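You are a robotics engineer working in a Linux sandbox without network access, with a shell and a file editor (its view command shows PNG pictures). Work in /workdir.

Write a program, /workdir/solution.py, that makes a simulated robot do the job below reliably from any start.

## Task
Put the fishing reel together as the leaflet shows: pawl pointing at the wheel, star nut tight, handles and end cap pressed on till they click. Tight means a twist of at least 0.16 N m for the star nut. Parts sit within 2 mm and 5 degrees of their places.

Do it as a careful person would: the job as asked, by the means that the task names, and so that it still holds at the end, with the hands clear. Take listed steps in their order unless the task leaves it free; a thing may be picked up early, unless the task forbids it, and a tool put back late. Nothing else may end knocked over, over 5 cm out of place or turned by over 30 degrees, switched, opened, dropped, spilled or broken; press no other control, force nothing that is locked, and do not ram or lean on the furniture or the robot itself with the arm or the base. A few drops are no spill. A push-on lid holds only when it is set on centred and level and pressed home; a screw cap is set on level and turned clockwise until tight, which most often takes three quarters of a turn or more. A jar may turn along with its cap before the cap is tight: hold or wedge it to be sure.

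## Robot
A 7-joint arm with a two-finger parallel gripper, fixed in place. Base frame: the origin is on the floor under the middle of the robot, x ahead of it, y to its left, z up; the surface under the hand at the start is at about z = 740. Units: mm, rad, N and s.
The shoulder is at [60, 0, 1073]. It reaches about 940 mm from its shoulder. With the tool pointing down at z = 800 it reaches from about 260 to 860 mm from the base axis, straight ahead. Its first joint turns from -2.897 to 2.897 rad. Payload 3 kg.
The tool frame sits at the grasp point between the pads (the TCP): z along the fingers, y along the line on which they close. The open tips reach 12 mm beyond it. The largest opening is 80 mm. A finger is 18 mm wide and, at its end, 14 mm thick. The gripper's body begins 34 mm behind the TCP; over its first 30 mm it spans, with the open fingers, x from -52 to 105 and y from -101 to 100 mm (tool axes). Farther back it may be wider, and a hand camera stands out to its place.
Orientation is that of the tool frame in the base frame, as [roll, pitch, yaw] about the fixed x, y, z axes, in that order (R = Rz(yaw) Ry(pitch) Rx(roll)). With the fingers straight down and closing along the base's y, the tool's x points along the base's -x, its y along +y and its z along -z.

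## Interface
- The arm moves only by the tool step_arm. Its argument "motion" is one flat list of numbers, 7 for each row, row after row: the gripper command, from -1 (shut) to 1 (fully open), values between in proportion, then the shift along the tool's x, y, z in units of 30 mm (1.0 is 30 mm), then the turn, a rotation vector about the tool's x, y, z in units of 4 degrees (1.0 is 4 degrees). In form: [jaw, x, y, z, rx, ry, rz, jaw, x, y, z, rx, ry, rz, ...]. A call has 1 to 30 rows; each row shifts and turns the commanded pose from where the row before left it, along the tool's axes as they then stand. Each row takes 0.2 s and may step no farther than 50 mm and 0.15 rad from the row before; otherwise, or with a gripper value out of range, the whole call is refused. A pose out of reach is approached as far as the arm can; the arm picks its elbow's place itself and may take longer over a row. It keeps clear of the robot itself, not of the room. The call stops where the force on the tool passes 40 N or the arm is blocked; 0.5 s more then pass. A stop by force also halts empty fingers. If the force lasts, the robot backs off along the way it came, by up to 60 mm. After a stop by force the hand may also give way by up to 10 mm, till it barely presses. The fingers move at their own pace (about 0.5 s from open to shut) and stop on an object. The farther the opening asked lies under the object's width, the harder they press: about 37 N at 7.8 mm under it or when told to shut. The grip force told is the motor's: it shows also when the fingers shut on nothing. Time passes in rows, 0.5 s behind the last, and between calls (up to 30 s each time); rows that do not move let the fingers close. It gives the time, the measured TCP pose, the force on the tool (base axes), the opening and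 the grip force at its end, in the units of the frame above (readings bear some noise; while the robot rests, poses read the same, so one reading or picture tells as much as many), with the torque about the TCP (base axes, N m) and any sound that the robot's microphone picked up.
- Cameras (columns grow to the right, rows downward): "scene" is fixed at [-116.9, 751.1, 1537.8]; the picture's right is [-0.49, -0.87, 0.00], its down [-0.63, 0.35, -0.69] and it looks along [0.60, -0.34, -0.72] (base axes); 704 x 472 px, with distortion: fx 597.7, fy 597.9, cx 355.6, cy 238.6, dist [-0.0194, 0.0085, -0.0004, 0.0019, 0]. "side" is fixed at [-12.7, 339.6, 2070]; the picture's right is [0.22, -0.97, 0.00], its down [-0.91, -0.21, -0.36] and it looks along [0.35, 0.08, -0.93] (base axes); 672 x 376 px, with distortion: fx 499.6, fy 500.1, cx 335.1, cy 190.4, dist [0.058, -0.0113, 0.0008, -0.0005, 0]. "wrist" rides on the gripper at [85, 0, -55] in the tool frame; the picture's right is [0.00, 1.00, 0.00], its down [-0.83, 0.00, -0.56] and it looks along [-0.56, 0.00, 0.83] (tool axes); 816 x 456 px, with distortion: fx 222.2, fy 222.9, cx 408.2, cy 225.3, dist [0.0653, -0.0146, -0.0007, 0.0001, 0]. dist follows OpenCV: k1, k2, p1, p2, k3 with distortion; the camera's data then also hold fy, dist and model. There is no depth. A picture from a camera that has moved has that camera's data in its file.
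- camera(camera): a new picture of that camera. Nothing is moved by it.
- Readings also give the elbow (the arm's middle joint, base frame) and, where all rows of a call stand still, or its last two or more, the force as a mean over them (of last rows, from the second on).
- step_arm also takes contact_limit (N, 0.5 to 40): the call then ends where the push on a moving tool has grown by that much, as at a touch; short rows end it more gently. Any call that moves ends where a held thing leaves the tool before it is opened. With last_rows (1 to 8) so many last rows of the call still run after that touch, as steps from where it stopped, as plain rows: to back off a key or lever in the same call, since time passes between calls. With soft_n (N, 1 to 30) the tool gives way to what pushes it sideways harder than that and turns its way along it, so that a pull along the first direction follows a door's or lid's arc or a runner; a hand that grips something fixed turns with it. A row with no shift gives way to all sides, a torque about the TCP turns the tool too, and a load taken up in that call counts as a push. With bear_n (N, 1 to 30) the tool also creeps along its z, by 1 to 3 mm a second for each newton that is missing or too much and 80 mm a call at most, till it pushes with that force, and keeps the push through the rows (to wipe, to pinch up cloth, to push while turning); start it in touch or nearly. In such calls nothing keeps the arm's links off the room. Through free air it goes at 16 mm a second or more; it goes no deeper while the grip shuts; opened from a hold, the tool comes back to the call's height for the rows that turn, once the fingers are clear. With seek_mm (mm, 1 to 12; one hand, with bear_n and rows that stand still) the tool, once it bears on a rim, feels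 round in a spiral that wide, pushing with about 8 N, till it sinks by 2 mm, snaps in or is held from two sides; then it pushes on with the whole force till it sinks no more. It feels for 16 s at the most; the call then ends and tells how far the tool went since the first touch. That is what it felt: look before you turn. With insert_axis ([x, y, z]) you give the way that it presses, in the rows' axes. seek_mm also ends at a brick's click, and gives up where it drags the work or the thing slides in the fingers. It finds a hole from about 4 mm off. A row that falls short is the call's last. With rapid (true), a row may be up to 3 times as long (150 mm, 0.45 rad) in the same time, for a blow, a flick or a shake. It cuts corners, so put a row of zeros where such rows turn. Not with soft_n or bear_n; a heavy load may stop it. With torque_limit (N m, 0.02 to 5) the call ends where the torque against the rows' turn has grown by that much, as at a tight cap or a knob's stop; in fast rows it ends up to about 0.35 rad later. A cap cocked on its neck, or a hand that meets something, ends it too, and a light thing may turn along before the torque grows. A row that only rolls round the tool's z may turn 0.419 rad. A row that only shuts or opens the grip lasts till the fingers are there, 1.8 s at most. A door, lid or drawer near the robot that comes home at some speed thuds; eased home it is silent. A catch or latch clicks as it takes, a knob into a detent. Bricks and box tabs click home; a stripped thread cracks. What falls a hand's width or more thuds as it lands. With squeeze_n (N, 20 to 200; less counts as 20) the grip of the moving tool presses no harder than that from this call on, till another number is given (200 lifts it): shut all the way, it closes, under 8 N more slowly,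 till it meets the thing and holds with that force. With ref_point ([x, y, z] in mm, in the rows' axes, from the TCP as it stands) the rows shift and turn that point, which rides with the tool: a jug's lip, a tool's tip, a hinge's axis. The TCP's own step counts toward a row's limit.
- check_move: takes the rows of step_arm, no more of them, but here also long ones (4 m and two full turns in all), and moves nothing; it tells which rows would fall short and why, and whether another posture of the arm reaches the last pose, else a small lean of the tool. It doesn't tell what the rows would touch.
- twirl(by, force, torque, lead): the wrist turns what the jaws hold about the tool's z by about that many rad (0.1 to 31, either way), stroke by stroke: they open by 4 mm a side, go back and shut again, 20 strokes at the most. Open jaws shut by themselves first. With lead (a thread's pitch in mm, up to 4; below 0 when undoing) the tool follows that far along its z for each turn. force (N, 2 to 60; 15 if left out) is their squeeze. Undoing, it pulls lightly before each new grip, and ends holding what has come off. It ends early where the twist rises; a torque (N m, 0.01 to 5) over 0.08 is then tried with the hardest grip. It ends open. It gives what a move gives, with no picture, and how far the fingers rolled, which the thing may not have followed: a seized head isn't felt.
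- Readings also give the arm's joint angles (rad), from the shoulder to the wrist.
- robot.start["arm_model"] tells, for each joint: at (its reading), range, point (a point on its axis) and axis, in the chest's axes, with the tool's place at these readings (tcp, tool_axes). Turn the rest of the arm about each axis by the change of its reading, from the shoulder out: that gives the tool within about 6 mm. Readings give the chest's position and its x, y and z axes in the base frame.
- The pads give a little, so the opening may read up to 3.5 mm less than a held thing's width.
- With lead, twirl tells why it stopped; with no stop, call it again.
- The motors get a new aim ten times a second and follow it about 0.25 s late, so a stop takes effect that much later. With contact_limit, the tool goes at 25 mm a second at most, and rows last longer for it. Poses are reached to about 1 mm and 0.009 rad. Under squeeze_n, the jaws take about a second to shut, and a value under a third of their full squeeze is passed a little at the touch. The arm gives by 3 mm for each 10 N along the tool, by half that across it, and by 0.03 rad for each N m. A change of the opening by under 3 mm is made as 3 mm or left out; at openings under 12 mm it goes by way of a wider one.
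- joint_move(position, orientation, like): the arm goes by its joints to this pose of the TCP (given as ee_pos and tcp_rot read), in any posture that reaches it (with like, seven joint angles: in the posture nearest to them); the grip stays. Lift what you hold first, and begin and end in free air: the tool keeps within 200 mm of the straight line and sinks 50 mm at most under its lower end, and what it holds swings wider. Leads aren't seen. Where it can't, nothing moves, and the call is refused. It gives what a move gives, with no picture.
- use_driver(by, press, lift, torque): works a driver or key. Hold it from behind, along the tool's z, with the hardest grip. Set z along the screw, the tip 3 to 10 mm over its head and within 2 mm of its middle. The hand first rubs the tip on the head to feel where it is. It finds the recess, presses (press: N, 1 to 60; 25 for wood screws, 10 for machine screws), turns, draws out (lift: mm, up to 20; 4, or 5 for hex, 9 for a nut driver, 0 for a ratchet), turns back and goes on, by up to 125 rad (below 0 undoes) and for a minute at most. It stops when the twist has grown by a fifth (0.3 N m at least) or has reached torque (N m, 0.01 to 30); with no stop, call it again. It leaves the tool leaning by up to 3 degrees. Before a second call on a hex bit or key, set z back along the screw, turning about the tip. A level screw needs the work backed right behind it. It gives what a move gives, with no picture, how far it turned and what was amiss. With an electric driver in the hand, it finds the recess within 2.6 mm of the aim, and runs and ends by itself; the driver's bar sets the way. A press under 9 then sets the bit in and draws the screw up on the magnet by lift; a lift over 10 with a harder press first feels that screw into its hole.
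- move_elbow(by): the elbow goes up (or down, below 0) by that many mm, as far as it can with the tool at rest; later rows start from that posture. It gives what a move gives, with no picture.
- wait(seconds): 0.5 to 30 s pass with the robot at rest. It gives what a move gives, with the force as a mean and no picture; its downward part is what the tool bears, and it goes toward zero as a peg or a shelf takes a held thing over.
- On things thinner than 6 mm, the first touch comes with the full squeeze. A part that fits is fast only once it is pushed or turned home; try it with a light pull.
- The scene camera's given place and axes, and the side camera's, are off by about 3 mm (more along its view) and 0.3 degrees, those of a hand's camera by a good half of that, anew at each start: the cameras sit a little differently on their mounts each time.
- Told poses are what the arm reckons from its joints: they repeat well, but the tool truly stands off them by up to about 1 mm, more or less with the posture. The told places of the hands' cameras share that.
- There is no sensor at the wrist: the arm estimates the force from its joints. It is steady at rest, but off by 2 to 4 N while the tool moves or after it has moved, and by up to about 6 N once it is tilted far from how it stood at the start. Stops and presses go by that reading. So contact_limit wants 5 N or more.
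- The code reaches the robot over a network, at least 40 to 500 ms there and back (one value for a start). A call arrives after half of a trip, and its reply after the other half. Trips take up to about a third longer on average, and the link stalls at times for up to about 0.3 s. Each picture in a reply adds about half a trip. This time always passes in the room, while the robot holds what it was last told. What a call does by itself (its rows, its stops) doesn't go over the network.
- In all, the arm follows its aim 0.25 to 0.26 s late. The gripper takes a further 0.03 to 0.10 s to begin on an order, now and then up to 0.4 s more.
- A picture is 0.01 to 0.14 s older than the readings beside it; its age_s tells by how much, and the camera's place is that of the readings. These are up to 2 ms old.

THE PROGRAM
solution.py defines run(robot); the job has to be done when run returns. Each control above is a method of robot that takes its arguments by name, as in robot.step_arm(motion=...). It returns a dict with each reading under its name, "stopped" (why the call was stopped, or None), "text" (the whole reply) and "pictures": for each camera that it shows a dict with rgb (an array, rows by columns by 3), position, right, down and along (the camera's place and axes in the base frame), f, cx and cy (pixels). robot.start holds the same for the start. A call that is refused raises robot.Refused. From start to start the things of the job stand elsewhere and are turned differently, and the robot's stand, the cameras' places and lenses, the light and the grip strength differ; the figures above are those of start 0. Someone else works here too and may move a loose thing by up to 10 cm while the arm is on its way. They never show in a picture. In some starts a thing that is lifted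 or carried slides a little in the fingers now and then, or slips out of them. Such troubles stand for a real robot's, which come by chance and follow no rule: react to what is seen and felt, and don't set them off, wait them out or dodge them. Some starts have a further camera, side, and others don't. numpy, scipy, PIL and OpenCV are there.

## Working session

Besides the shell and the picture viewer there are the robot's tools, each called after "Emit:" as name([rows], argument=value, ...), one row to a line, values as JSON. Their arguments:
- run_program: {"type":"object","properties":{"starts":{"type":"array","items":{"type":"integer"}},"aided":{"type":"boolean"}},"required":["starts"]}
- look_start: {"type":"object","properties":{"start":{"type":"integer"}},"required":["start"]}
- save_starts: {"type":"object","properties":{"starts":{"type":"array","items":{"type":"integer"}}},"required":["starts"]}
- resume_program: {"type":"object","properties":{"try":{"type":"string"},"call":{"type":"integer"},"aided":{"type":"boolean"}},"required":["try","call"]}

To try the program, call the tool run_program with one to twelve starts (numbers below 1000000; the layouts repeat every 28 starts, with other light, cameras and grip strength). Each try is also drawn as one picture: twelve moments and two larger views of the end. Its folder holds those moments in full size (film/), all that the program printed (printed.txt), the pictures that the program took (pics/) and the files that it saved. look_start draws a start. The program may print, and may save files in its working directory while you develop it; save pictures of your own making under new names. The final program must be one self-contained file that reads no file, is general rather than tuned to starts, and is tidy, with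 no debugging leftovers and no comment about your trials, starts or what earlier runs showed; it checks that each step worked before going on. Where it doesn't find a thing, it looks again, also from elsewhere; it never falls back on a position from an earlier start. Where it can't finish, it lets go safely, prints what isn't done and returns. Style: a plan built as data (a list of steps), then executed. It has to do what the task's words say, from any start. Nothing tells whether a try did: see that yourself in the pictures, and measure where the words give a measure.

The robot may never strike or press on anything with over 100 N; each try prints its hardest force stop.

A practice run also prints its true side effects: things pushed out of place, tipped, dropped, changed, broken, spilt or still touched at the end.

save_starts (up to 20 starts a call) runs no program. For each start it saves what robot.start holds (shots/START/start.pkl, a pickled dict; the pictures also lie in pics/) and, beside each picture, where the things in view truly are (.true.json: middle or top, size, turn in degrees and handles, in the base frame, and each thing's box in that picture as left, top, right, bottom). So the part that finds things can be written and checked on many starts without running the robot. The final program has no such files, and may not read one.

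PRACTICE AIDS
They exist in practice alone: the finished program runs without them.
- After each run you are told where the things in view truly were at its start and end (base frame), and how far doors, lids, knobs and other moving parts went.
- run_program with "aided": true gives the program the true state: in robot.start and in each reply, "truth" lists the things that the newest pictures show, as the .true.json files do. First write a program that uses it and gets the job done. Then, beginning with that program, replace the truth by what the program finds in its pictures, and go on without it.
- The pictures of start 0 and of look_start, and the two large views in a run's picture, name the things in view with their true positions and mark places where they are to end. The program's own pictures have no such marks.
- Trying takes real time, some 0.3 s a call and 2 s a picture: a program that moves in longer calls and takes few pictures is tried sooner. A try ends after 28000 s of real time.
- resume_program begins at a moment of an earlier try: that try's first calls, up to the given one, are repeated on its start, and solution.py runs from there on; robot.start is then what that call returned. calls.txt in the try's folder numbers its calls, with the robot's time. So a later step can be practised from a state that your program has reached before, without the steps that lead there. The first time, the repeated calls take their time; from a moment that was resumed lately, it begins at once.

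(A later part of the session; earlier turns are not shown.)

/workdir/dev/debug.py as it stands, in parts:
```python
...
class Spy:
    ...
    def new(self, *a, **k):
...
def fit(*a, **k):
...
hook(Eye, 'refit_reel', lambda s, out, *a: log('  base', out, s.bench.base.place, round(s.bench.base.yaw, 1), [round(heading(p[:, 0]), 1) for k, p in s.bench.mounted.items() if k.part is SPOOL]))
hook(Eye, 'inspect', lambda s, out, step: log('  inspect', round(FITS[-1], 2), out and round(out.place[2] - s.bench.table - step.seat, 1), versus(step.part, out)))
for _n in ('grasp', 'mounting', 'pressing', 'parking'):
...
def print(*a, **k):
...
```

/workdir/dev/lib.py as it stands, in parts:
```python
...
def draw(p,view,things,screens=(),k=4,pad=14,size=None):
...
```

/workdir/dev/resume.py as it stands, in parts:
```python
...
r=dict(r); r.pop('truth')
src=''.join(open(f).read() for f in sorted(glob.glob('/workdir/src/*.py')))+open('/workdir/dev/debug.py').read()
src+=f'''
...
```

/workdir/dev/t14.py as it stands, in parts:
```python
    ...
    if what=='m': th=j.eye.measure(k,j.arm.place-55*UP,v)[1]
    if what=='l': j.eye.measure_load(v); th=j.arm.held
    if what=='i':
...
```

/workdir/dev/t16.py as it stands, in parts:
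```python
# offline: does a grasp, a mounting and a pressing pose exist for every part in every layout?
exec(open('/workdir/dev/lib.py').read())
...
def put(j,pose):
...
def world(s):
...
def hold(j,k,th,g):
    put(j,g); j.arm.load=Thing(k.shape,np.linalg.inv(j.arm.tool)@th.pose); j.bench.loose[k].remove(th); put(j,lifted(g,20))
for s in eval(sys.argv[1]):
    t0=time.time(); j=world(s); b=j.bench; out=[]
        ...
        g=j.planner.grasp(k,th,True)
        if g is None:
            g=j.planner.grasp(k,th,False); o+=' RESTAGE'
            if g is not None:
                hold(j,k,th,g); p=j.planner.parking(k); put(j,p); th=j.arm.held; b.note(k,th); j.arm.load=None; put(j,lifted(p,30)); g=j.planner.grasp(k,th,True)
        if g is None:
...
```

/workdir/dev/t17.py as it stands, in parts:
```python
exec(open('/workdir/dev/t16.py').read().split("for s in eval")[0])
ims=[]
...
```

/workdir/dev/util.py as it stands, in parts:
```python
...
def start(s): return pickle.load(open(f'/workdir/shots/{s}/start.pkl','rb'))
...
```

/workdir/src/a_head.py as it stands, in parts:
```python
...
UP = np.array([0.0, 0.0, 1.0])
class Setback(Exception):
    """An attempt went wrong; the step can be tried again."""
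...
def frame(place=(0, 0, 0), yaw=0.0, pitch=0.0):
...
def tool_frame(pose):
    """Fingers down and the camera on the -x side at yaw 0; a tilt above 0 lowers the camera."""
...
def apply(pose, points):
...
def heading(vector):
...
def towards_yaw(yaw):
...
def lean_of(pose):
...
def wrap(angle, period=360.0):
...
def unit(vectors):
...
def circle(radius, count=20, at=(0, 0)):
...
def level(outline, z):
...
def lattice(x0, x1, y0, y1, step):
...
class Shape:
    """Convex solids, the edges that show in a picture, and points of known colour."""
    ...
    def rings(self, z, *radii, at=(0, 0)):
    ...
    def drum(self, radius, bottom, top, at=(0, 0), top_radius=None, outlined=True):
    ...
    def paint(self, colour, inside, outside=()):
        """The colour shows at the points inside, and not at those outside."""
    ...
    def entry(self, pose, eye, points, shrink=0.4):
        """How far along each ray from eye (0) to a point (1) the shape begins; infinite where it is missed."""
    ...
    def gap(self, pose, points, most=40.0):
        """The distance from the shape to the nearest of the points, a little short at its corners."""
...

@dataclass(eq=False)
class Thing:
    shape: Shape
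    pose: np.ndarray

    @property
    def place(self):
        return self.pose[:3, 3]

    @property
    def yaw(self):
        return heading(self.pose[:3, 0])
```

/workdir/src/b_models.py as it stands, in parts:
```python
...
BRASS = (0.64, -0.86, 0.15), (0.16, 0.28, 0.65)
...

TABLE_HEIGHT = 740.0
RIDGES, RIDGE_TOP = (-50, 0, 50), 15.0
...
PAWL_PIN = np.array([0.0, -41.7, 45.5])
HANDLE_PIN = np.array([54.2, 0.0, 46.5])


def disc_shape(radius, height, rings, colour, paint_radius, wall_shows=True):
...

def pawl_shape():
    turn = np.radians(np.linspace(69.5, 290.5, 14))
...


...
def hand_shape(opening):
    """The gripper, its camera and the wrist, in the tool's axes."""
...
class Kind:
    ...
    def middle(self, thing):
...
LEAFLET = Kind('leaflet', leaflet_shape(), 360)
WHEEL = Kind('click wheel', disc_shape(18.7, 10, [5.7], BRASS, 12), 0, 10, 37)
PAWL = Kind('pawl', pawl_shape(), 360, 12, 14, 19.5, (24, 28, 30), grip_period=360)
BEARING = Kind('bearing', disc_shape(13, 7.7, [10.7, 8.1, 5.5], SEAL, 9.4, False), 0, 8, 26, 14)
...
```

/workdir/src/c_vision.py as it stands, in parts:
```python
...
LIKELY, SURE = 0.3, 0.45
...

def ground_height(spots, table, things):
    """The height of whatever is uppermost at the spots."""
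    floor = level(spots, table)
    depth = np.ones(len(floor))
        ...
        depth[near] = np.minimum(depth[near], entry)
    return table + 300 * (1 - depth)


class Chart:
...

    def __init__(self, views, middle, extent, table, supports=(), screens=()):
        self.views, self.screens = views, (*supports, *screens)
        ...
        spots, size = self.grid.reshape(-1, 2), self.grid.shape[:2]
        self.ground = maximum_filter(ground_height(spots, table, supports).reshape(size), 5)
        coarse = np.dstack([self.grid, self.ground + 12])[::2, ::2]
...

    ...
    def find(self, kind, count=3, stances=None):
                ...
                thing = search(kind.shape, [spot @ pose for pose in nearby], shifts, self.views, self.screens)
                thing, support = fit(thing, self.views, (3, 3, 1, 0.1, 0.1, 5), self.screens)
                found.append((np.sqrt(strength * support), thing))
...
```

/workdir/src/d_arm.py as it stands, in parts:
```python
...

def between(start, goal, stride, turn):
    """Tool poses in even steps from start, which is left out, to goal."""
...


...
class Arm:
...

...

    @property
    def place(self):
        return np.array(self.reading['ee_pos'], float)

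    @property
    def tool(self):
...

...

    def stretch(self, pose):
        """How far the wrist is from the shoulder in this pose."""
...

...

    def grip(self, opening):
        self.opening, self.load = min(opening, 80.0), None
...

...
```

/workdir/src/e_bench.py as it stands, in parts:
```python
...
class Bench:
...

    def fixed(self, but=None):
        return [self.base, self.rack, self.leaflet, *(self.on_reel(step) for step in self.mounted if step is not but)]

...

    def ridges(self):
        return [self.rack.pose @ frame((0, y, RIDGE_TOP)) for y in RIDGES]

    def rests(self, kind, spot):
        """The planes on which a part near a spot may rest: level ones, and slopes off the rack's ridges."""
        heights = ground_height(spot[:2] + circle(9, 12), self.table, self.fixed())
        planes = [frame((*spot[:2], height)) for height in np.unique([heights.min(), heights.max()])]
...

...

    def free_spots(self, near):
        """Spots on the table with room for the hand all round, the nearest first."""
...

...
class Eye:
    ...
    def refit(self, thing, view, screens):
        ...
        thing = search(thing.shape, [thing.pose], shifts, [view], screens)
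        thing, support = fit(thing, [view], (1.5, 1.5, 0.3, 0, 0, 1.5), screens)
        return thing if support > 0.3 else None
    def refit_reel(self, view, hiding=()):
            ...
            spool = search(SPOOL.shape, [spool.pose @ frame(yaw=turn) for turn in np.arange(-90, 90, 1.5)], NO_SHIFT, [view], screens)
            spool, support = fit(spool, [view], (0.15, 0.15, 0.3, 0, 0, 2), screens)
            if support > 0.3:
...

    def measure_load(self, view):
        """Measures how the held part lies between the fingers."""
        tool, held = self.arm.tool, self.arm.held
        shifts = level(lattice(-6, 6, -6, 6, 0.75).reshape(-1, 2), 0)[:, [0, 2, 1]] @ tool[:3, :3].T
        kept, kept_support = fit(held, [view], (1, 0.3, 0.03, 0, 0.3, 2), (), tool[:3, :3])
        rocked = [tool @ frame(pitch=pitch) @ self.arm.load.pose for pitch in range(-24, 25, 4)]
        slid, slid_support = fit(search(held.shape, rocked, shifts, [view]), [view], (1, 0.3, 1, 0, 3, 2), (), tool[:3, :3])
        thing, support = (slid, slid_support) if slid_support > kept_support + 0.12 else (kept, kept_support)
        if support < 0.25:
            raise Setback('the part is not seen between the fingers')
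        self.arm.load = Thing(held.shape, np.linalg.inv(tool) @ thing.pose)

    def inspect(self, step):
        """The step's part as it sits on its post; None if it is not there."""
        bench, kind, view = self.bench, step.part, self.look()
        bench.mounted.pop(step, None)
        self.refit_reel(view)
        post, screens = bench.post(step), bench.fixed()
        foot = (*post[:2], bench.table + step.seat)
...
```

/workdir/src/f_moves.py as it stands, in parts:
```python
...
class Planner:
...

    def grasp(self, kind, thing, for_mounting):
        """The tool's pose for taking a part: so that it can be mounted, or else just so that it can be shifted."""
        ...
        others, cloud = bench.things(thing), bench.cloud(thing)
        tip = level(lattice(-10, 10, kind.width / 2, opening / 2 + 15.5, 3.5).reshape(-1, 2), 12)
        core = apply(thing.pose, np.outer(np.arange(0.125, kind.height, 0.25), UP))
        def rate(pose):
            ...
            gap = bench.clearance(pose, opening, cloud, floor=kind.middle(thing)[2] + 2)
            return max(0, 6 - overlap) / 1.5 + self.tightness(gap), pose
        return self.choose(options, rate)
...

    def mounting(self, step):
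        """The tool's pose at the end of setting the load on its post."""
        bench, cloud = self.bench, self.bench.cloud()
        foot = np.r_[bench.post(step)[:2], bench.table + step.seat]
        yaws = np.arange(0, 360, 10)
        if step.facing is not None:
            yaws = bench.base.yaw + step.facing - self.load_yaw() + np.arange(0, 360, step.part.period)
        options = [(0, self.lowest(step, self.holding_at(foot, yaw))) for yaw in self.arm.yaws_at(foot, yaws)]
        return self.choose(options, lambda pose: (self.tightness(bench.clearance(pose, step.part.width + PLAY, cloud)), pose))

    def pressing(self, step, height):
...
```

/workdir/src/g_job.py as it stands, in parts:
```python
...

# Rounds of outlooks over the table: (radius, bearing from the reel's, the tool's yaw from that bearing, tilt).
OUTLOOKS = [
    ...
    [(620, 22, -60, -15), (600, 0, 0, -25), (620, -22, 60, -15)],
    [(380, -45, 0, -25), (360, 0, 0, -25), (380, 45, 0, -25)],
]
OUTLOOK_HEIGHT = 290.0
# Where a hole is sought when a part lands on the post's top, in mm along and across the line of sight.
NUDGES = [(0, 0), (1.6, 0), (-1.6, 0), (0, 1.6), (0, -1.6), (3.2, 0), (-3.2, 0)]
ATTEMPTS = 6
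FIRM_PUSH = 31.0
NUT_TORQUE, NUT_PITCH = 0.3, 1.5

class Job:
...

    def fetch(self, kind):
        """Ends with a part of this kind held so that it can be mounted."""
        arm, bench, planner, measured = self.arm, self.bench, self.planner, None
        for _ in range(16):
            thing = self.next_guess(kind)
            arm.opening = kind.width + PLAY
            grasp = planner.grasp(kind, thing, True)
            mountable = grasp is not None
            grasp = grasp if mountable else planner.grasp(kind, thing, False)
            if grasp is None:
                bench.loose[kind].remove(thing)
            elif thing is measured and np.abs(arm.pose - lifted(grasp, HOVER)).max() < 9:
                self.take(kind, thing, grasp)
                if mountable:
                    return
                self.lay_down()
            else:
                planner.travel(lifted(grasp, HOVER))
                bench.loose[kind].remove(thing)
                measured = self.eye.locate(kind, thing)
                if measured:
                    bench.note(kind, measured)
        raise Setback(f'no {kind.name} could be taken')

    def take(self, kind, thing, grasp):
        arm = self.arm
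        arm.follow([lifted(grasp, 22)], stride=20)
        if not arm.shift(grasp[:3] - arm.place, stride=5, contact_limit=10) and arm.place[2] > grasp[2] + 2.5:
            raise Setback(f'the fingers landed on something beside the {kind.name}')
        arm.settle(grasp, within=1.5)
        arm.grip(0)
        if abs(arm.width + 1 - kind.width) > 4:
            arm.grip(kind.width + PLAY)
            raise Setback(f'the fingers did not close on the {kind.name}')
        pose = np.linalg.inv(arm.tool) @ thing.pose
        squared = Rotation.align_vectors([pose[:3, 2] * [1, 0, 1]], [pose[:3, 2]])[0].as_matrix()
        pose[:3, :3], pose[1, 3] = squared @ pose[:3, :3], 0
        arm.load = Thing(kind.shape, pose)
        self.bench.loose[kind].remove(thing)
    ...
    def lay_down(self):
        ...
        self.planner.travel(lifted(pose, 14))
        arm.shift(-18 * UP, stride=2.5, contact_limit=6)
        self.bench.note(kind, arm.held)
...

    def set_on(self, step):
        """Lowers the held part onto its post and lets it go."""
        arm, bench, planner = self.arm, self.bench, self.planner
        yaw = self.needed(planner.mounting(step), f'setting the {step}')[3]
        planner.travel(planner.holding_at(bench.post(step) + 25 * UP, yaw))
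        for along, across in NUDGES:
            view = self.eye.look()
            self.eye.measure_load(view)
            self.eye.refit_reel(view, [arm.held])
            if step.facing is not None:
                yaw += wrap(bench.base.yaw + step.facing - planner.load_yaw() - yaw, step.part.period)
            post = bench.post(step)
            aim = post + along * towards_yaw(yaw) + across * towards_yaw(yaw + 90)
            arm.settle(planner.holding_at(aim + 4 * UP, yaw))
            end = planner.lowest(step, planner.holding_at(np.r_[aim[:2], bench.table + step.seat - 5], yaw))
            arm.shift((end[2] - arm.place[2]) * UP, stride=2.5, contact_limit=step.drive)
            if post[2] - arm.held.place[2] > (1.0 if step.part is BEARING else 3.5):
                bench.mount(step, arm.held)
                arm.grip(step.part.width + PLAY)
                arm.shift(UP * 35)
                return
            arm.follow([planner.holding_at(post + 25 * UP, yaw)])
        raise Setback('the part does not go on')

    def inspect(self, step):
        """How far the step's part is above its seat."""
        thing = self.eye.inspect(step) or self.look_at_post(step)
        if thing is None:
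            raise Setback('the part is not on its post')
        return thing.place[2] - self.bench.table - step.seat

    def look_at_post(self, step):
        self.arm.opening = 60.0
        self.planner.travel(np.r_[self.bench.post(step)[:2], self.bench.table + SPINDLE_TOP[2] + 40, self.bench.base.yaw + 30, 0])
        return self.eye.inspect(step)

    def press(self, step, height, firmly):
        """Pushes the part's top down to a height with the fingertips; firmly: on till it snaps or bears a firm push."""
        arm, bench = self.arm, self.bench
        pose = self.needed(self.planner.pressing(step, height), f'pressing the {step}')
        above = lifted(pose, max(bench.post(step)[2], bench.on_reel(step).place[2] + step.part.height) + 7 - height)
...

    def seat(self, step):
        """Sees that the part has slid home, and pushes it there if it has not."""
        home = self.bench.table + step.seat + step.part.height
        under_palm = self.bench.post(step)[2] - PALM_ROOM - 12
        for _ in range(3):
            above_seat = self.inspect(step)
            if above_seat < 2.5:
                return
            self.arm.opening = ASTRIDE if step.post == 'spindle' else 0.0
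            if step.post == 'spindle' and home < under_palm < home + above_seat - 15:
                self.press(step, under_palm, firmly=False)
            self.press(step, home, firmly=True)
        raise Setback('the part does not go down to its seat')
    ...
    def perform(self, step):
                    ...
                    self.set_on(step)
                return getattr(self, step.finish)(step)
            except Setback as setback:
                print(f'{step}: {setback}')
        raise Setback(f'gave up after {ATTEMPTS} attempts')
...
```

View /workdir/viz/a.png

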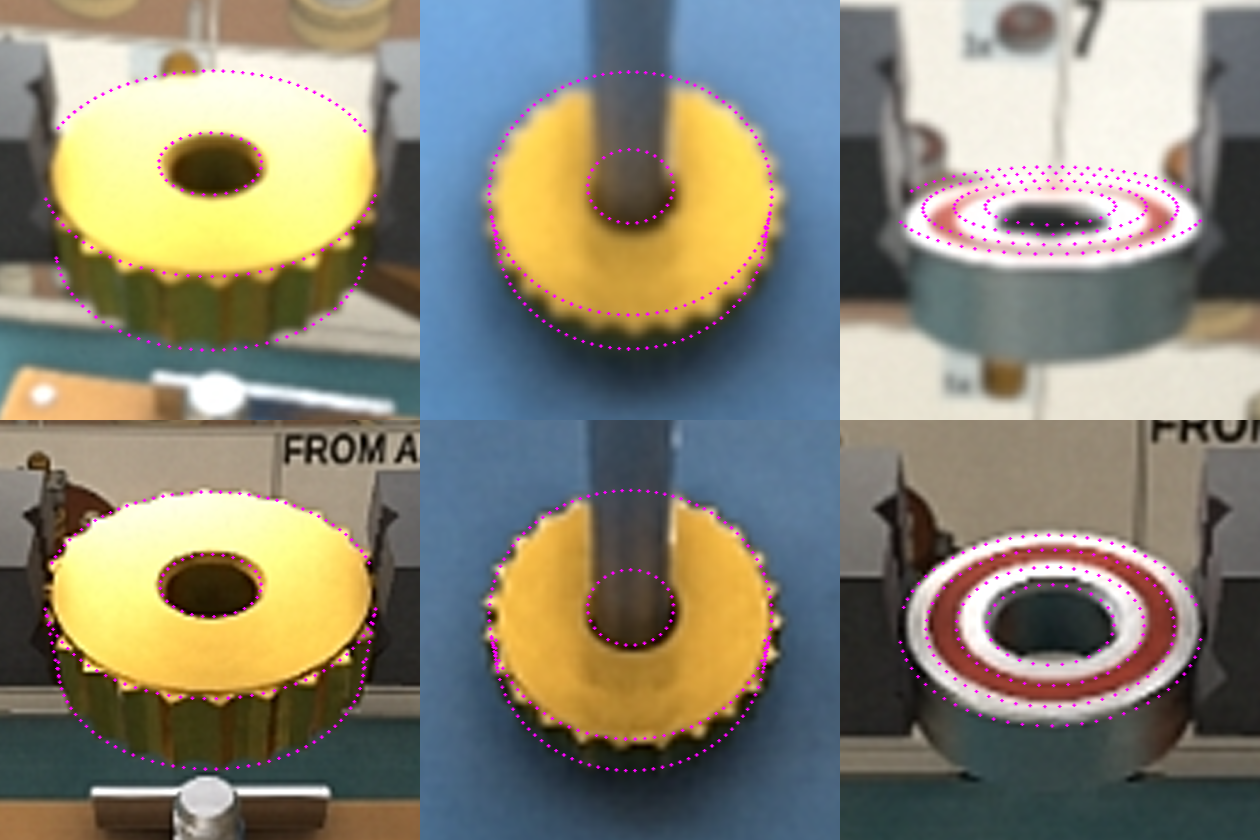

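```bash
cd /workdir && python3 - <<'EOF'
import re
def sub(f,a,b,n=1):
    s=open(f).read(); assert s.count(a)>=1,(f,a); open(f,'w').write(s.replace(a,b) if n==0 else s.replace(a,b,n))
B,C,D,E,F,G=['src/'+x+'.py' for x in 'b_models c_vision d_arm e_bench f_moves g_job'.split()]
sub(B,'''def pawl_shape():''','''def wheel_shape():
    shape = Shape().drum(18.6, 0.7, 9.1).rings(0.7, 18.6).rings(9.1, 18.6).drum(17, 0, 10, outlined=False).rings(10, 5.6)
    return shape.paint(BRASS, level(circle(12), 10), np.r_[circle(26), circle(1, 5)])


def pawl_shape():''')
sub(B,"disc_shape(18.7, 10, [5.7], BRASS, 12)","wheel_shape()")
# heights are given by the table
sub(C,"thing, support = fit(thing, self.views, (3, 3, 1, 0.1, 0.1, 5), self.screens)","thing, support = fit(thing, self.views, (3, 3, kind in PARTS, 0, 0, 5), self.screens)")
sub(E,"fit(thing, [view], (1.5, 1.5, 0.3, 0, 0, 1.5), screens)","fit(thing, [view], (1.5, 1.5, 0, 0, 0, 1.5), screens)")
sub(E,'''    @property
    def table(self):
        return self.base.place[2] if self.base else TABLE_HEIGHT

''','')
for f in (E,F,G):
    s=open(f).read(); s=re.sub(r'(self\.bench|bench|self)\.table\b(?!_)','TABLE_TOP',s); open(f,'w').write(s)
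for f in (B,C,E,F,G):
    s=open(f).read(); open(f,'w').write(s.replace('TABLE_HEIGHT','TABLE_TOP'))
sub(C,"def ground_height(spots, table, things):","def ground_height(spots, things):")
sub(C,"floor = level(spots, table)","floor = level(spots, TABLE_TOP)")
sub(C,"return table + 300","return TABLE_TOP + 300")
sub(C,"extent, table, supports=()","extent, supports=()")
sub(C,"ground_height(spots, table, supports)","ground_height(spots, supports)")
sub(E,", TABLE_TOP, self.fixed())",", self.fixed())",0)
sub(E,"Chart(views, middle, 600, TABLE_TOP)","Chart(views, middle, 600)")
sub(E,"extent, TABLE_TOP, [base","extent, [base")
sub(F,"tips[:, :2], TABLE_TOP, others","tips[:, :2], others")
sub(G,"Chart(views, middle, 700, TABLE_TOP)","Chart(views, middle, 700)")
sub('dev/debug.py','s.bench.table','740')
EOF
grep -n "TABLE_TOP" src/*.py | cut -c1-170
```

```text
src/b_models.py:19:TABLE_TOP = 740.0
src/c_vision.py:149:    floor = level(spots, TABLE_TOP)
src/c_vision.py:155:    return TABLE_TOP + 300 * (1 - depth)
src/e_bench.py:73:                  apply(tool, BODY.skin)[:, 2].min() - TABLE_TOP)
src/e_bench.py:74:        if floor < TABLE_TOP:
src/e_bench.py:75:            gap = min(gap, apply(tool, hand.skin)[:, 2].min() - TABLE_TOP)
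src/e_bench.py:77:            gap = min(gap, load.shape.gap(tool @ load.pose, cloud), apply(tool @ load.pose, load.shape.skin)[:, 2].min() - TABLE_TOP)
src/e_bench.py:86:        room = [np.min(np.linalg.norm(cloud[:, :2] - spot, axis=1) - np.minimum(cloud[:, 2] - TABLE_TOP, 50)) for spot in spots]
src/e_bench.py:88:        return level(spots[np.argsort(cost)], TABLE_TOP)
src/e_bench.py:199:        foot = (*post[:2], TABLE_TOP + step.seat)
src/f_moves.py:19:        for height in np.arange(max(start[2], goal[2]), TABLE_TOP + 420, 20):
src/f_moves.py:108:        foot = np.r_[bench.post(step)[:2], TABLE_TOP + step.seat]
src/f_moves.py:136:        floor = TABLE_TOP + 1
src/g_job.py:61:        place = radius * towards_yaw(bearing + turn) + UP * (TABLE_TOP + OUTLOOK_HEIGHT)
src/g_job.py:186:            end = planner.lowest(step, planner.holding_at(np.r_[aim[:2], TABLE_TOP + step.seat - 5], yaw))
src/g_job.py:201:        return thing.place[2] - TABLE_TOP - step.seat
src/g_job.py:205:        self.planner.travel(np.r_[self.bench.post(step)[:2], TABLE_TOP + SPINDLE_TOP[2] + 40, self.bench.base.yaw + 30, 0])
src/g_job.py:224:        home = TABLE_TOP + step.seat + step.part.height
src/g_job.py:256:            self.press(step, TABLE_TOP + step.seat + step.part.height, firmly=True)
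```

```bash
cd /workdir && cat > dev/ed.py <<'EOF'
import re
B,C,D,E,F,G=['/workdir/src/'+x+'.py' for x in 'b_models c_vision d_arm e_bench f_moves g_job'.split()]
A='/workdir/src/a_head.py'
def sub(f,a,b,n=1):
    s=open(f).read(); assert s.count(a)>=1,(f,a); open(f,'w').write(s.replace(a,b) if n==0 else s.replace(a,b,n))
def method(f,name,new):
    """replace a method (4-space indent) by new text"""
    s=open(f).read(); m=re.search(r'^    def '+name+r'\(.*?(?=^    (def|@|# ----) ?|^\S|\Z)',s,re.S|re.M); assert m,name
    tail=re.search(r'\n*\Z',m.group(0)).group(0)
    open(f,'w').write(s[:m.start()]+(new.strip('\n')+tail if new else '')+s[m.end():])
EOF
python3 - <<'EOF'
exec(open('/workdir/dev/ed.py').read())
method(E,'free_spots','''
    def hides(self, pose, spot):
        """Whether a spot is out of the camera's sight from this pose of the tool."""
        eye = apply(tool_frame(pose), CAMERA)
        return any(thing.shape.entry(thing.pose, eye, spot[None])[0] < 1 for thing in self.fixed())

    def room(self, spots, but=None):
        """How far each spot is from the table's edge and from its things, the high ones counting as nearer."""
        cloud = self.cloud(but)
        return np.array([min(np.min(np.linalg.norm(cloud[:, :2] - spot[:2], axis=1) - np.minimum(cloud[:, 2] - TABLE_TOP, 50)),
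                             cv2.pointPolygonTest(self.table_outline, tuple(spot[:2]), True)) for spot in spots])

    def free_spots(self, near):
        """Spots on the table with room for the hand all round, the nearest first."""
        spots = lattice(-700, 700, -700, 700, 25).reshape(-1, 2)
        spots = spots[np.abs(np.linalg.norm(spots, axis=1) - 520) < 130]
        cost = np.linalg.norm(spots - near[:2], axis=1) - 10 * np.minimum(self.room(spots), 70)
        return level(spots[np.argsort(cost)], TABLE_TOP)
''')
sub(B,"HANDLE_PIN = np.array([54.2, 0.0, 46.5])\n","HANDLE_PIN = np.array([54.2, 0.0, 46.5])\nCAMERA = np.array([85.0, 0.0, -55.0])\n")
sub(E,'''    def fixed(self, but=None):''','''    def seated(self, step):
        """Notes that the step's part is home."""
        self.mount(step, Thing(step.part.shape, frame(self.seat(step), self.on_reel(step).yaw)))

    def fixed(self, but=None):''')
sub(E,'''    def ridges(self):''','''    def seat(self, step):
        """Where the foot of the step's part belongs."""
        return np.r_[self.post(step)[:2], TABLE_TOP + step.seat]

    def ridges(self):''')
sub(E,"(0.15, 0.15, 0.3, 0, 0, 2)","(0.15, 0.15, 0, 0, 0, 2)")
method(E,'measure_load','''
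    def measure_load(self, view):
        """Measures how the held part lies between the fingers: as it was taken, unless it has plainly slid."""
        tool, held, kind = self.arm.tool, self.arm.held, self.arm.kind
        axes = np.c_[unit(tool[:3, 0] * [1, 1, 0]), tool[:3, 1], UP]
        turned = [held.pose @ frame(yaw=turn) for turn in (range(-21, 22, 3) if kind.period > 90 else [0])]
        thing = search(kind.shape, turned, lattice(-3, 3, -0.5, 0.5, 0.5).reshape(-1, 2) @ axes.T[:2], [view])
        thing, support = fit(thing, [view], (1, 0.3, 0, 0, 0.3, 2), (), axes)
        if support < SURE:
            rocked = [tool @ frame(pitch=pitch) @ self.arm.load.pose for pitch in range(-16, 17, 4)]
            slid = search(kind.shape, rocked, lattice(-6, 6, -9, 3, 0.75).reshape(-1, 2) @ axes.T[::2], [view])
            slid, slid_support = fit(slid, [view], (1, 0.3, 1, 0, 3, 2), (), axes)
            if slid_support > support + 0.25:
                thing, support = slid, slid_support
        if support < 0.2:
            raise Setback('the part is not seen between the fingers')
        self.arm.load = Thing(kind.shape, np.linalg.inv(tool) @ thing.pose)
''')
method(E,'inspect','''
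    def inspect(self, step):
        """The step's part as it sits on its post; None if it is not there."""
        bench, kind, view = self.bench, step.part, self.look()
        bench.mounted.pop(step, None)
        self.refit_reel(view)
        seat, screens = bench.seat(step), bench.fixed()
        heights = np.arange(0, bench.post(step)[2] - seat[2] + 3, 6)
        shifts = lattice(-1.5, 1.5, -3, 3, 0.5).reshape(-1, 2) @ [view.axes[0], UP]
        poses = [frame(seat + UP * height, yaw) for height in heights for yaw in kind.yaws(3)]
        thing, support = fit(search(kind.shape, poses, shifts, [view], screens), [view], (0.2, 0.2, 2, 1, 1, 5), screens)
        if support * min(1.0, colour_match(thing, [view], screens) / 0.35) < LIKELY:
            return None
        bench.mount(step, thing)
        return thing
''')
sub(D,'''    def stretch(self, pose):''','''    @property
    def kind(self):
        return next(kind for kind in PARTS if kind.shape is self.load.shape)

    def stretch(self, pose):''')
method(D,'grip','''
    def seek(self):
        """From a touch, feels round for a hole and sinks into it with a light push."""
        self.send(self.rows([self.tool]) * 3, bear_n=LIGHT_TOUCH, seek_mm=4, insert_axis=(-UP @ self.tool[:3, :3]).tolist())

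    def grip(self, opening):
        self.opening, self.load = min(opening, 80.0), None
        return self.send(self.rows([self.tool]))
''')
sub(D,'''def between(''','''LIGHT_TOUCH, FIRM_PUSH = 6.0, 31.0


def between(''')
sub(G,"FIRM_PUSH = 31.0\n","")
# planner
sub(F,"tip = level(lattice(-10, 10, kind.width / 2, opening / 2 + 15.5, 3.5).reshape(-1, 2), 12)","tip = level(lattice(-11, 11, kind.width / 2 - 2, opening / 2 + 16, 2.75).reshape(-1, 2), 12)")
sub(F,'''            pose = lifted(pose, max(0, np.max(ground_height(tips[:, :2], others) + 1.2 - tips[:, 2])))
''','''            rise = max(0, np.max(ground_height(tips[:, :2], others) + 1.5 - tips[:, 2]))
            pose = lifted(pose, rise)
''')
sub(F,"            return max(0, 6 - overlap) / 1.5 + self.tightness(gap), pose","            hidden = bench.hides(lifted(pose, HOVER), core[-1])\n            return rise / 3 + max(0, 6 - overlap) / 1.5 + 3 * hidden + self.tightness(gap), pose")
method(F,'mounting','''
    def mounting(self, step):
        """The tool's pose at the end of setting the load on its post."""
        bench, cloud, seat = self.bench, self.bench.cloud(), self.bench.seat(step)
        yaws = np.arange(0, 360, 10)
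        if step.facing is not None:
            yaws = bench.base.yaw + step.facing - self.load_yaw() + np.arange(0, 360, step.part.period)
        options = [(0, self.lowest(step, self.holding_at(seat, yaw))) for yaw in self.arm.yaws_at(seat, yaws)]
        return self.roomiest(options, step.part.width + PLAY, cloud, seat[2] + 6)
''')
method(F,'pressing','''
    def tips_at(self, spot, tilts):
        """The ways of putting the fingertips' lowest edge on a spot."""
        return [(abs(tilt) / 8, tool_pose([9 * np.sign(tilt), 0, 12], spot, yaw, tilt))
                for tilt in tilts for yaw in self.arm.yaws_at(spot, np.arange(0, 360, 10))]

    def pressing(self, step, height):
        """The tool's pose with the fingertips at this height on the axis of the step's post."""
        options = self.tips_at(np.r_[self.bench.post(step)[:2], height], (0, 28, -47))
        return self.roomiest(options, self.arm.opening, self.bench.cloud(step), height + 0.5)

    def viewing(self, spot):
        """A pose of the tool from which a spot is seen from close by."""
        bench, cloud = self.bench, self.bench.cloud()
        options = [(height / 40 + abs(tilt) / 15, np.r_[spot + UP * height, yaw, tilt]) for height in (45, 75, 110, 150)
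                   for tilt in (0, -25) for yaw in self.arm.yaws_at(spot, np.arange(0, 360, 30))]
        return self.choose(options, lambda pose: (
            8 * bench.hides(pose, spot + 5 * towards_yaw(pose[3] + 180)) + self.tightness(bench.clearance(pose, self.arm.opening, cloud) - 8), pose))

    def dragging(self, kind, thing):
        """The shut fingertips' pose on top of a hemmed-in part, and the way along which it is drawn into the open."""
        bench, cloud = self.bench, self.bench.cloud(thing)
        top = np.r_[kind.middle(thing)[:2], apply(thing.pose, kind.shape.skin)[:, 2].max()]
        beside = cloud[cloud[:, 2] > apply(thing.pose, kind.shape.skin)[:, 2].min() + 3]
        least = min(2, kind.shape.gap(thing.pose, beside) - 0.5)
        ways = np.array([length * towards_yaw(yaw) for yaw in range(0, 360, 15) for length in (30, 60) if all(
            kind.shape.gap(frame(gone * towards_yaw(yaw)) @ thing.pose, beside) > least for gone in range(5, length + 1, 5))])
        for way in ways[np.argsort(-bench.room(top + ways, thing))][:6] if len(ways) else ():
            swept = np.concatenate([cloud - way * share for share in (0, 0.33, 0.67, 1)])
            pose = self.roomiest(self.tips_at(top, (0, 20, -20, -40)), 0, swept, top[2] - 1)
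            if pose is not None and self.arm.stretch(pose + np.r_[way, 0, 0]) < self.arm.FULL_STRETCH:
                return pose, way
        return None
''')
sub(F,'''    def grasp(self, kind''','''    def roomiest(self, options, opening, cloud, floor):
        return self.choose(options, lambda pose: (self.tightness(self.bench.clearance(pose, opening, cloud, floor=floor)), pose))

    def grasp(self, kind''')
method(F,'parking','''
    def parking(self):
        """The tool's pose that lays the load on a free spot, turned so that it is easy to take again."""
        arm, kind, tilt = self.arm, self.arm.kind, self.upright_tilt()
        if kind.can_lie and abs(tilt) > 40:
            tilt -= 90 * np.sign(tilt)
        tool = tool_frame([0, 0, 0, 0, tilt])
        lying = tool @ arm.load.pose
        skin = np.r_[apply(lying, kind.shape.skin), apply(tool, hand_shape(round(arm.width)).skin)]
        pointing = heading(lying[:, 2] if lean_of(lying) > 45 else lying[:, 0])
        turns = range(-30, 121, 30) if kind is PAWL or lean_of(lying) > 45 else range(0, 360, 30)
        options = [(rank / 4, np.r_[spot - UP * skin[:, 2].min(), yaw, tilt])
                   for rank, spot in enumerate(self.bench.free_spots(arm.place)[:12])
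                   for yaw in arm.yaws_at(spot, heading(spot) + np.array(turns) - pointing)]
        return self.roomiest(options, kind.width + PLAY, self.bench.cloud(), TABLE_TOP + 1)
''')
# job
method(G,'fetch','''
    def fetch(self, kind):
        """Ends with a part of this kind held so that it can be mounted."""
        arm, bench, planner, measured = self.arm, self.bench, self.planner, None
        for _ in range(20):
            thing = self.next_guess(kind)
            arm.opening = kind.width + PLAY
            grasp = planner.grasp(kind, thing, True)
            mountable = grasp is not None
            grasp = grasp if mountable else planner.grasp(kind, thing, False)
            if thing is measured and grasp is None:
                self.drag(kind, thing)
            elif thing is measured and np.abs(arm.pose - lifted(grasp, HOVER)).max() < 9:
                self.take(kind, thing, grasp)
                if mountable:
                    return
                self.lay_down()
            else:
                outlook = planner.viewing(kind.middle(thing)) if grasp is None else lifted(grasp, HOVER)
                if outlook is not None:
                    planner.travel(outlook)
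                bench.loose[kind].remove(thing)
                measured = self.eye.locate(kind, thing)
                if measured:
                    bench.note(kind, measured)
        raise Setback(f'no {kind.name} could be taken')

    def drag(self, kind, thing):
        """Draws a part that the fingers cannot get round into the open, with the fingertips on its top."""
        arm = self.arm
        arm.opening = 0.0
        pose, way = self.needed(self.planner.dragging(kind, thing), f'freeing the {kind.name}')
        self.planner.travel(lifted(pose, 8))
        arm.shift(-11 * UP, stride=1, contact_limit=LIGHT_TOUCH)
        arm.draw(way)
        arm.shift(UP * 30)
        self.bench.loose[kind][0] = Thing(kind.shape, frame(way) @ thing.pose)
''')
sub(D,'''    def grip(self, opening):''','''    def draw(self, way):
        """Moves sideways with a light push downward."""
        self.send(self.rows([frame(way) @ self.tool], 3), bear_n=LIGHT_TOUCH, insert_axis=(-UP @ self.tool[:3, :3]).tolist())

    def grip(self, opening):''')
sub(G,'''        arm.settle(grasp, within=1.5)
        arm.grip(0)
        if abs(arm.width + 1 - kind.width) > 4:''','''        arm.settle(grasp, within=0.8)
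        if not arm.grip(0) or abs(arm.width + 1 - kind.width) > 4:''')
sub(G,'''        arm = self.arm
        kind = next(kind for kind in PARTS if kind.shape is arm.load.shape)
        pose = self.needed(self.planner.parking(kind), f'laying the {kind.name} down')''','''        arm, kind = self.arm, self.arm.kind
        pose = self.needed(self.planner.parking(), f'laying the {kind.name} down')''')
sub(G,"stride=2.5, contact_limit=6)","stride=2, contact_limit=LIGHT_TOUCH)")
method(G,'set_on','''
    def set_on(self, step):
        """Lowers the held part onto its post and lets it go. Where it lands on the post's top, the hole is felt for."""
        arm, bench, planner = self.arm, self.bench, self.planner
        yaw = self.needed(planner.mounting(step), f'setting the {step}')[3]
        for nudge in NUDGES:
            planner.travel(planner.holding_at(bench.post(step) + 22 * UP, yaw))
            view = self.eye.look()
            self.eye.measure_load(view)
            self.eye.refit_reel(view, [arm.held])
            if step.facing is not None:
                yaw += wrap(bench.base.yaw + step.facing - planner.load_yaw() - yaw, step.part.period)
            post, seat = bench.post(step), bench.seat(step)
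            arm.settle(planner.holding_at(post + nudge * towards_yaw(yaw) + 5 * UP, yaw))
            end = planner.lowest(step, planner.holding_at(seat - 2 * UP, yaw))
            if arm.shift(-11 * UP, stride=1, contact_limit=LIGHT_TOUCH):
                arm.shift((end[2] - arm.place[2]) * UP, stride=2.5, contact_limit=LIGHT_TOUCH)
            if post[2] - arm.held.place[2] < step.lead_in + 1.5:
                arm.seek()
            if post[2] - arm.held.place[2] > step.lead_in:
                bench.mount(step, arm.held)
                arm.grip(step.part.width + PLAY)
                arm.shift(UP * 35)
                return
            arm.shift(UP * 15)
        raise Setback('the part does not go on')
''')
method(G,'inspect','''
    def inspect(self, step):
        """How far the step's part is above its seat."""
        thing = self.eye.inspect(step) or self.look_at_post(step)
        if thing is None:
            raise Setback('the part is not on its post')
        return thing.place[2] - self.bench.seat(step)[2]
''')
method(G,'look_at_post','''
    def look_at_post(self, step):
        self.arm.opening = 60.0
        self.planner.travel(self.needed(self.planner.viewing(self.bench.post(step) + UP), f'looking at the {step.post}'))
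        return self.eye.inspect(step)
''')
method(G,'press','''
    def press(self, step, height, firmly=True):
        """Pushes the part's top down to a height with the fingertips; firmly: on till it snaps or bears a firm push.
        Gives how far above that height they stopped."""
        arm, bench = self.arm, self.bench
        pose = self.needed(self.planner.pressing(step, height), f'pressing the {step}')
        above = lifted(pose, max(bench.post(step)[2], bench.on_reel(step).place[2] + step.part.height) + 7 - height)
        self.planner.travel(above)
        arm.settle(above, within=0.6)
        rest = arm.force[2]
        arm.shift(pose[:3] - arm.place, stride=3, contact_limit=FIRM_PUSH - 4)
        for _ in range(14 if firmly else 0):
            if arm.snapped or arm.force[2] - rest > FIRM_PUSH or not arm.shift(-2 * UP):
                break
        short = arm.place[2] - pose[2]
        arm.shift((above[2] - arm.place[2] + 30) * UP)
        return short
''')
method(G,'seat','''
    def slide(self, step):
        """Sees that the part has slid home by itself, and pushes it there if it has not."""
        if self.inspect(step) > 2.5:
            self.push(step)

    def push(self, step):
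        """Pushes the part down to its seat and feels that it is there."""
        home = self.bench.seat(step)[2] + step.part.height
        under_palm = self.bench.post(step)[2] - PALM_ROOM - 12
        above_seat = self.inspect(step)
        self.arm.opening = ASTRIDE if step.post == 'spindle' else 0.0
        if step.post == 'spindle' and home < under_palm < home + above_seat - 15:
            self.press(step, under_palm, firmly=False)
        if abs(self.press(step, home)) > 2.2:
            raise Setback('the part does not go down to its seat')

    def point(self, step):
        """Turns the part on its pin till it faces the right way."""
        arm, bench = self.arm, self.bench
        self.slide(step)
        for _ in range(6):
            facing = bench.base.yaw + step.facing
            miss = wrap(facing - bench.on_reel(step).yaw)
            if abs(miss) < 2.5:
                return
            yaw = arm.yaws_at(bench.seat(step), [facing - np.clip(miss, -20, 20)])[0]
            grasp = np.r_[bench.seat(step) + UP * step.part.hold, yaw, step.part.tilts[1]]
            arm.opening = step.part.width + 2 * PLAY
            self.planner.travel(lifted(grasp, 25))
            arm.settle(grasp)
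            arm.grip(0)
            arm.follow([arm.pose + [0, 0, 0, np.clip(miss, -35, 35), 0]])
            arm.grip(step.part.width + PLAY)
            arm.shift(UP * 35)
            self.inspect(step)
        raise Setback('the part does not point the right way')
''')
sub(G,"self.press(step, TABLE_TOP + step.seat + step.part.height, firmly=True)","self.press(step, self.bench.seat(step)[2] + step.part.height)")
sub(G,'''                return getattr(self, step.finish)(step)
''','''                getattr(self, step.finish)(step)
                return self.bench.seated(step)
''')
s=open(G).read()
a=s.index('@dataclass'); b=s.index('# Rounds of outlooks')
s=s[:a]+'''@dataclass(eq=False)
class Step:
    """Set a part on a post and finish it. seat: the height of its foot over the table when it is home.
    facing: its yaw on the base, where that matters. lead_in: how far down the post it is safe to let go."""
    part: Kind
    post: str
    seat: float
    finish: str
    facing: float = None
    lead_in: float = 3.5

    def __str__(self):
        return f'{self.part.name} on the {self.post}'


PLAN = [
    Step(WHEEL, 'spindle', 40, 'slide', lead_in=12),
    Step(PAWL, 'pawl pin', 35.5, 'point', facing=90, lead_in=6),
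    Step(BEARING, 'spindle', 50, 'push'),
    Step(SPOOL, 'spindle', 54, 'slide', facing=90, lead_in=40),
    Step(BEARING, 'spindle', 95, 'push'),
    Step(WASHER, 'spindle', 103, 'slide', lead_in=10),
    Step(COLLAR, 'spindle', 107, 'slide', lead_in=10),
    Step(NUT, 'spindle', 116, 'tighten', lead_in=8),
    Step(HANDLE, 'right pin', 84, 'click', lead_in=5),
    Step(HANDLE, 'left pin', 84, 'click', lead_in=5),
    Step(CAP, 'spindle', 131, 'click', lead_in=2.5),
]

'''+s[b:]
s=s.replace('''# Where a hole is sought when a part lands on the post's top, in mm along and across the line of sight.
NUDGES = [(0, 0), (1.6, 0), (-1.6, 0), (0, 1.6), (0, -1.6), (3.2, 0), (-3.2, 0)]''','''# Where a hole is sought, one try after the other, along the line of sight: the camera is least sure of that.
NUDGES = (0.0, 3.5, -3.5, 0.0)''')
s=s.replace('''    [(380, -45''','''    [(700, 14, -70, -15), (700, -14, 70, -15)],
    [(380, -45''')
open(G,'w').write(s)
sub('/workdir/dev/t16.py','parking(k)','parking()')
sub('/workdir/dev/t16.py',"""        if g is None:
            g=j.planner.grasp(k,th,False); o+=' RESTAGE'
""","""        for _ in range(3):
            if g is None and j.planner.grasp(k,th,False) is None:
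                vw=j.planner.viewing(k.middle(th)); j.arm.opening=0; d=j.planner.dragging(k,th); o+=f' DRAG {apply(np.linalg.inv(b.base.pose),th.place)[:2].round()} view {vw is not None and not b.hides(vw,k.middle(th))} {d and (d[0][3:].round(),(d[1]@b.base.pose[:3,:3]).round())}'; j.arm.opening=k.width+PLAY
                if d is None: break
                th=b.loose[k][0]=Thing(k.shape,frame(d[1])@th.pose); g=j.planner.grasp(k,th,True)
        if g is None:
            g=j.planner.grasp(k,th,False); o+=' RESTAGE'
""")
EOF
(python3 dev/t16.py "range(0,14)" > /tmp/a.txt 2>&1 &  python3 dev/t16.py "range(14,28)" > /tmp/b.txt 2>&1; wait); cat /tmp/a.txt /tmp/b.txt | cut -c1-250
```

```text
0  (4s)
1  (4s)
2 paw RESTAGE t28 g15 s549|was t-2 g40 s696 (4s)
3 paw RESTAGE t28 g7 s427|han RESTAGE t-35 g18 s422 (5s)
4 nut t20 g22 s695 (4s)
5 han RESTAGE t-35 g18 s344 (5s)
6 was t23 g13 s688|han RESTAGE t-35 g18 s397 (4s)
7  (4s)
8 han t-26 g2 s640 (4s)
9  (5s)
10 paw RESTAGE FAIL [-184.  107.]|bea t24 g24 s693|bea t8 g11 s692 (6s)
11  (6s)
12 was t-23 g27 s689|col DRAG [124.  77.] view True None RESTAGE FAIL [124.  77.] (8s)
13  (5s)
14  (6s)
15 spo RESTAGE t0 g40 s502|han t-26 g27 s695 (5s)
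16 paw DRAG [-111.   51.] view True (array([40.,  0.]), array([-60.,   0.,   0.])) RESTAGE t28 g5 s499|bea t22 g12 s684 (5s)
17 han RESTAGE t-35 g18 s645|han RESTAGE t-35 g18 s473 (7s)
18  (4s)
19 paw RESTAGE FAIL [-184.   65.] (5s)
20 col t20 g12 s692 (3s)
21 bea t28 g22 s684|bea t8 g11 s692 (4s)
22 han RESTAGE t-35 g12 s321 (4s)
23 whe DRAG [ 92. 106.] view True (array([0., 0.]), array([16., 58.,  0.])) t8 g14 s649 (8s)
24  (5s)
25 paw RESTAGE t26 g4 s374|han RESTAGE t-35 g18 s353 (6s)
Traceback (most recent call last):
  File "/workdir/dev/t16.py", line 35, in <module>
    hold(j,k,th,g); p=j.planner.parking(); put(j,p); th=j.arm.held; b.note(k,th); j.arm.load=None; put(j,lifted(p,30)); g=j.planner.grasp(k,th,True)
                                           ~~~^^^^^
  File "/workdir/dev/t16.py", line 5, in put
    T=tool_frame(pose); j.arm.reading=dict(ee_pos=pose[:3],tcp_rot=Rotation.from_matrix(T[:3,:3]).as_euler('xyz'),gripper_width=30); j.arm.reading['joint angles']=[0]*6+[np.radians(heading(pose)-pose[3])]
  File "<string>", line 35, in tool_frame
TypeError: 'NoneType' object is not subscriptable
```

```bash
cd /workdir && cat > dev/t20.py <<'EOF'
src=open('/workdir/dev/t16.py').read().split('for s in eval')[0]; exec(src)
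for s in (10,19,26):
    j=world(s); b=j.bench; print(s,'base',b.base.place,b.base.yaw,'leaflet',apply(np.linalg.inv(b.base.pose),b.leaflet.place))
    for step in PLAN:
        k=step.part; th=b.loose[k][0]; j.arm.opening=k.width+PLAY
        if j.planner.grasp(k,th,True) is None:
            g=j.planner.grasp(k,th,False); print(k.name,th.place,'az',heading(th.place),'yaw',th.yaw,'g',g)
            hold(j,k,th,g); p=j.planner.parking(); print('  park',p, b.free_spots(j.arm.place)[:12,:2].tolist())
            if p is not None:
                put(j,p); th=j.arm.held; print('  then',th.place,th.yaw,'az',heading(th.place),apply(np.linalg.inv(b.base.pose),th.place))
            break
        b.loose[k].remove(th)
        b.mounted[step]=np.eye(4); b.mount(step,Thing(k.shape,frame(b.seat(step),b.base.yaw+(step.facing or 0))))
j=world(12); b=j.bench; print(b.base.place,b.base.yaw,'leaflet',apply(np.linalg.inv(b.base.pose),b.leaflet.place))
EOF
python3 dev/t20.py
```

```text
10 base [480.83 579.83 740.  ] 45.00000000000001 leaflet [114.24  43.77   0.  ]
pawl [323.68 615.52 740.  ] az 62.261851698994725 yaw -136.0 g [323.68 615.52 759.5   44.     0.  ]
  park [275.   525.   759.5    2.35  -0.  ] [[275.0, 525.0], [300.0, 500.0], [275.0, 500.0], [250.0, 500.0], [325.0, 475.0], [300.0, 475.0], [275.0, 475.0], [225.0, 500.0], [250.0, 525.0], [250.0, 475.0], [325.0, 450.0], [300.0, 450.0]]
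  then [275. 525. 740.] -177.64597536373867 az 62.354024636261336 [-184.31  106.78    0.  ]
19 base [551.54 509.12 740.  ] 45.00000000000001 leaflet [167.01 -88.72   0.  ]
pawl [371.22 457.11 740.  ] az 50.919516507522175 yaw -109.99999999999999 g [371.22 457.11 759.5   70.     0.  ]
  park [375.   425.   759.5  -11.42  -0.  ] [[375.0, 425.0], [350.0, 450.0], [350.0, 425.0], [375.0, 400.0], [350.0, 400.0], [400.0, 400.0], [375.0, 375.0], [350.0, 375.0], [400.0, 375.0], [325.0, 400.0], [325.0, 375.0], [425.0, 375.0]]
  then [375. 425. 740.] 168.57633437499734 az 48.57633437499735 [-184.31   65.36    0.  ]
26 base [586.9  473.76 740.  ] 45.00000000000001 leaflet [123.62  40.49   0.  ]
washer [462.63 668.37 754.08] az 55.309591186072026 yaw 135.0 g [459.65 671.35 764.44 135.    24.  ]
  park None [[225.0, 575.0], [225.0, 550.0], [275.0, 475.0], [250.0, 500.0], [300.0, 450.0], [225.0, 525.0], [200.0, 550.0], [250.0, 475.0], [275.0, 450.0], [225.0, 500.0], [300.0, 425.0], [200.0, 525.0]]
[700.  20. 740.] 0.0 leaflet [166.95  10.78   0.  ]
```

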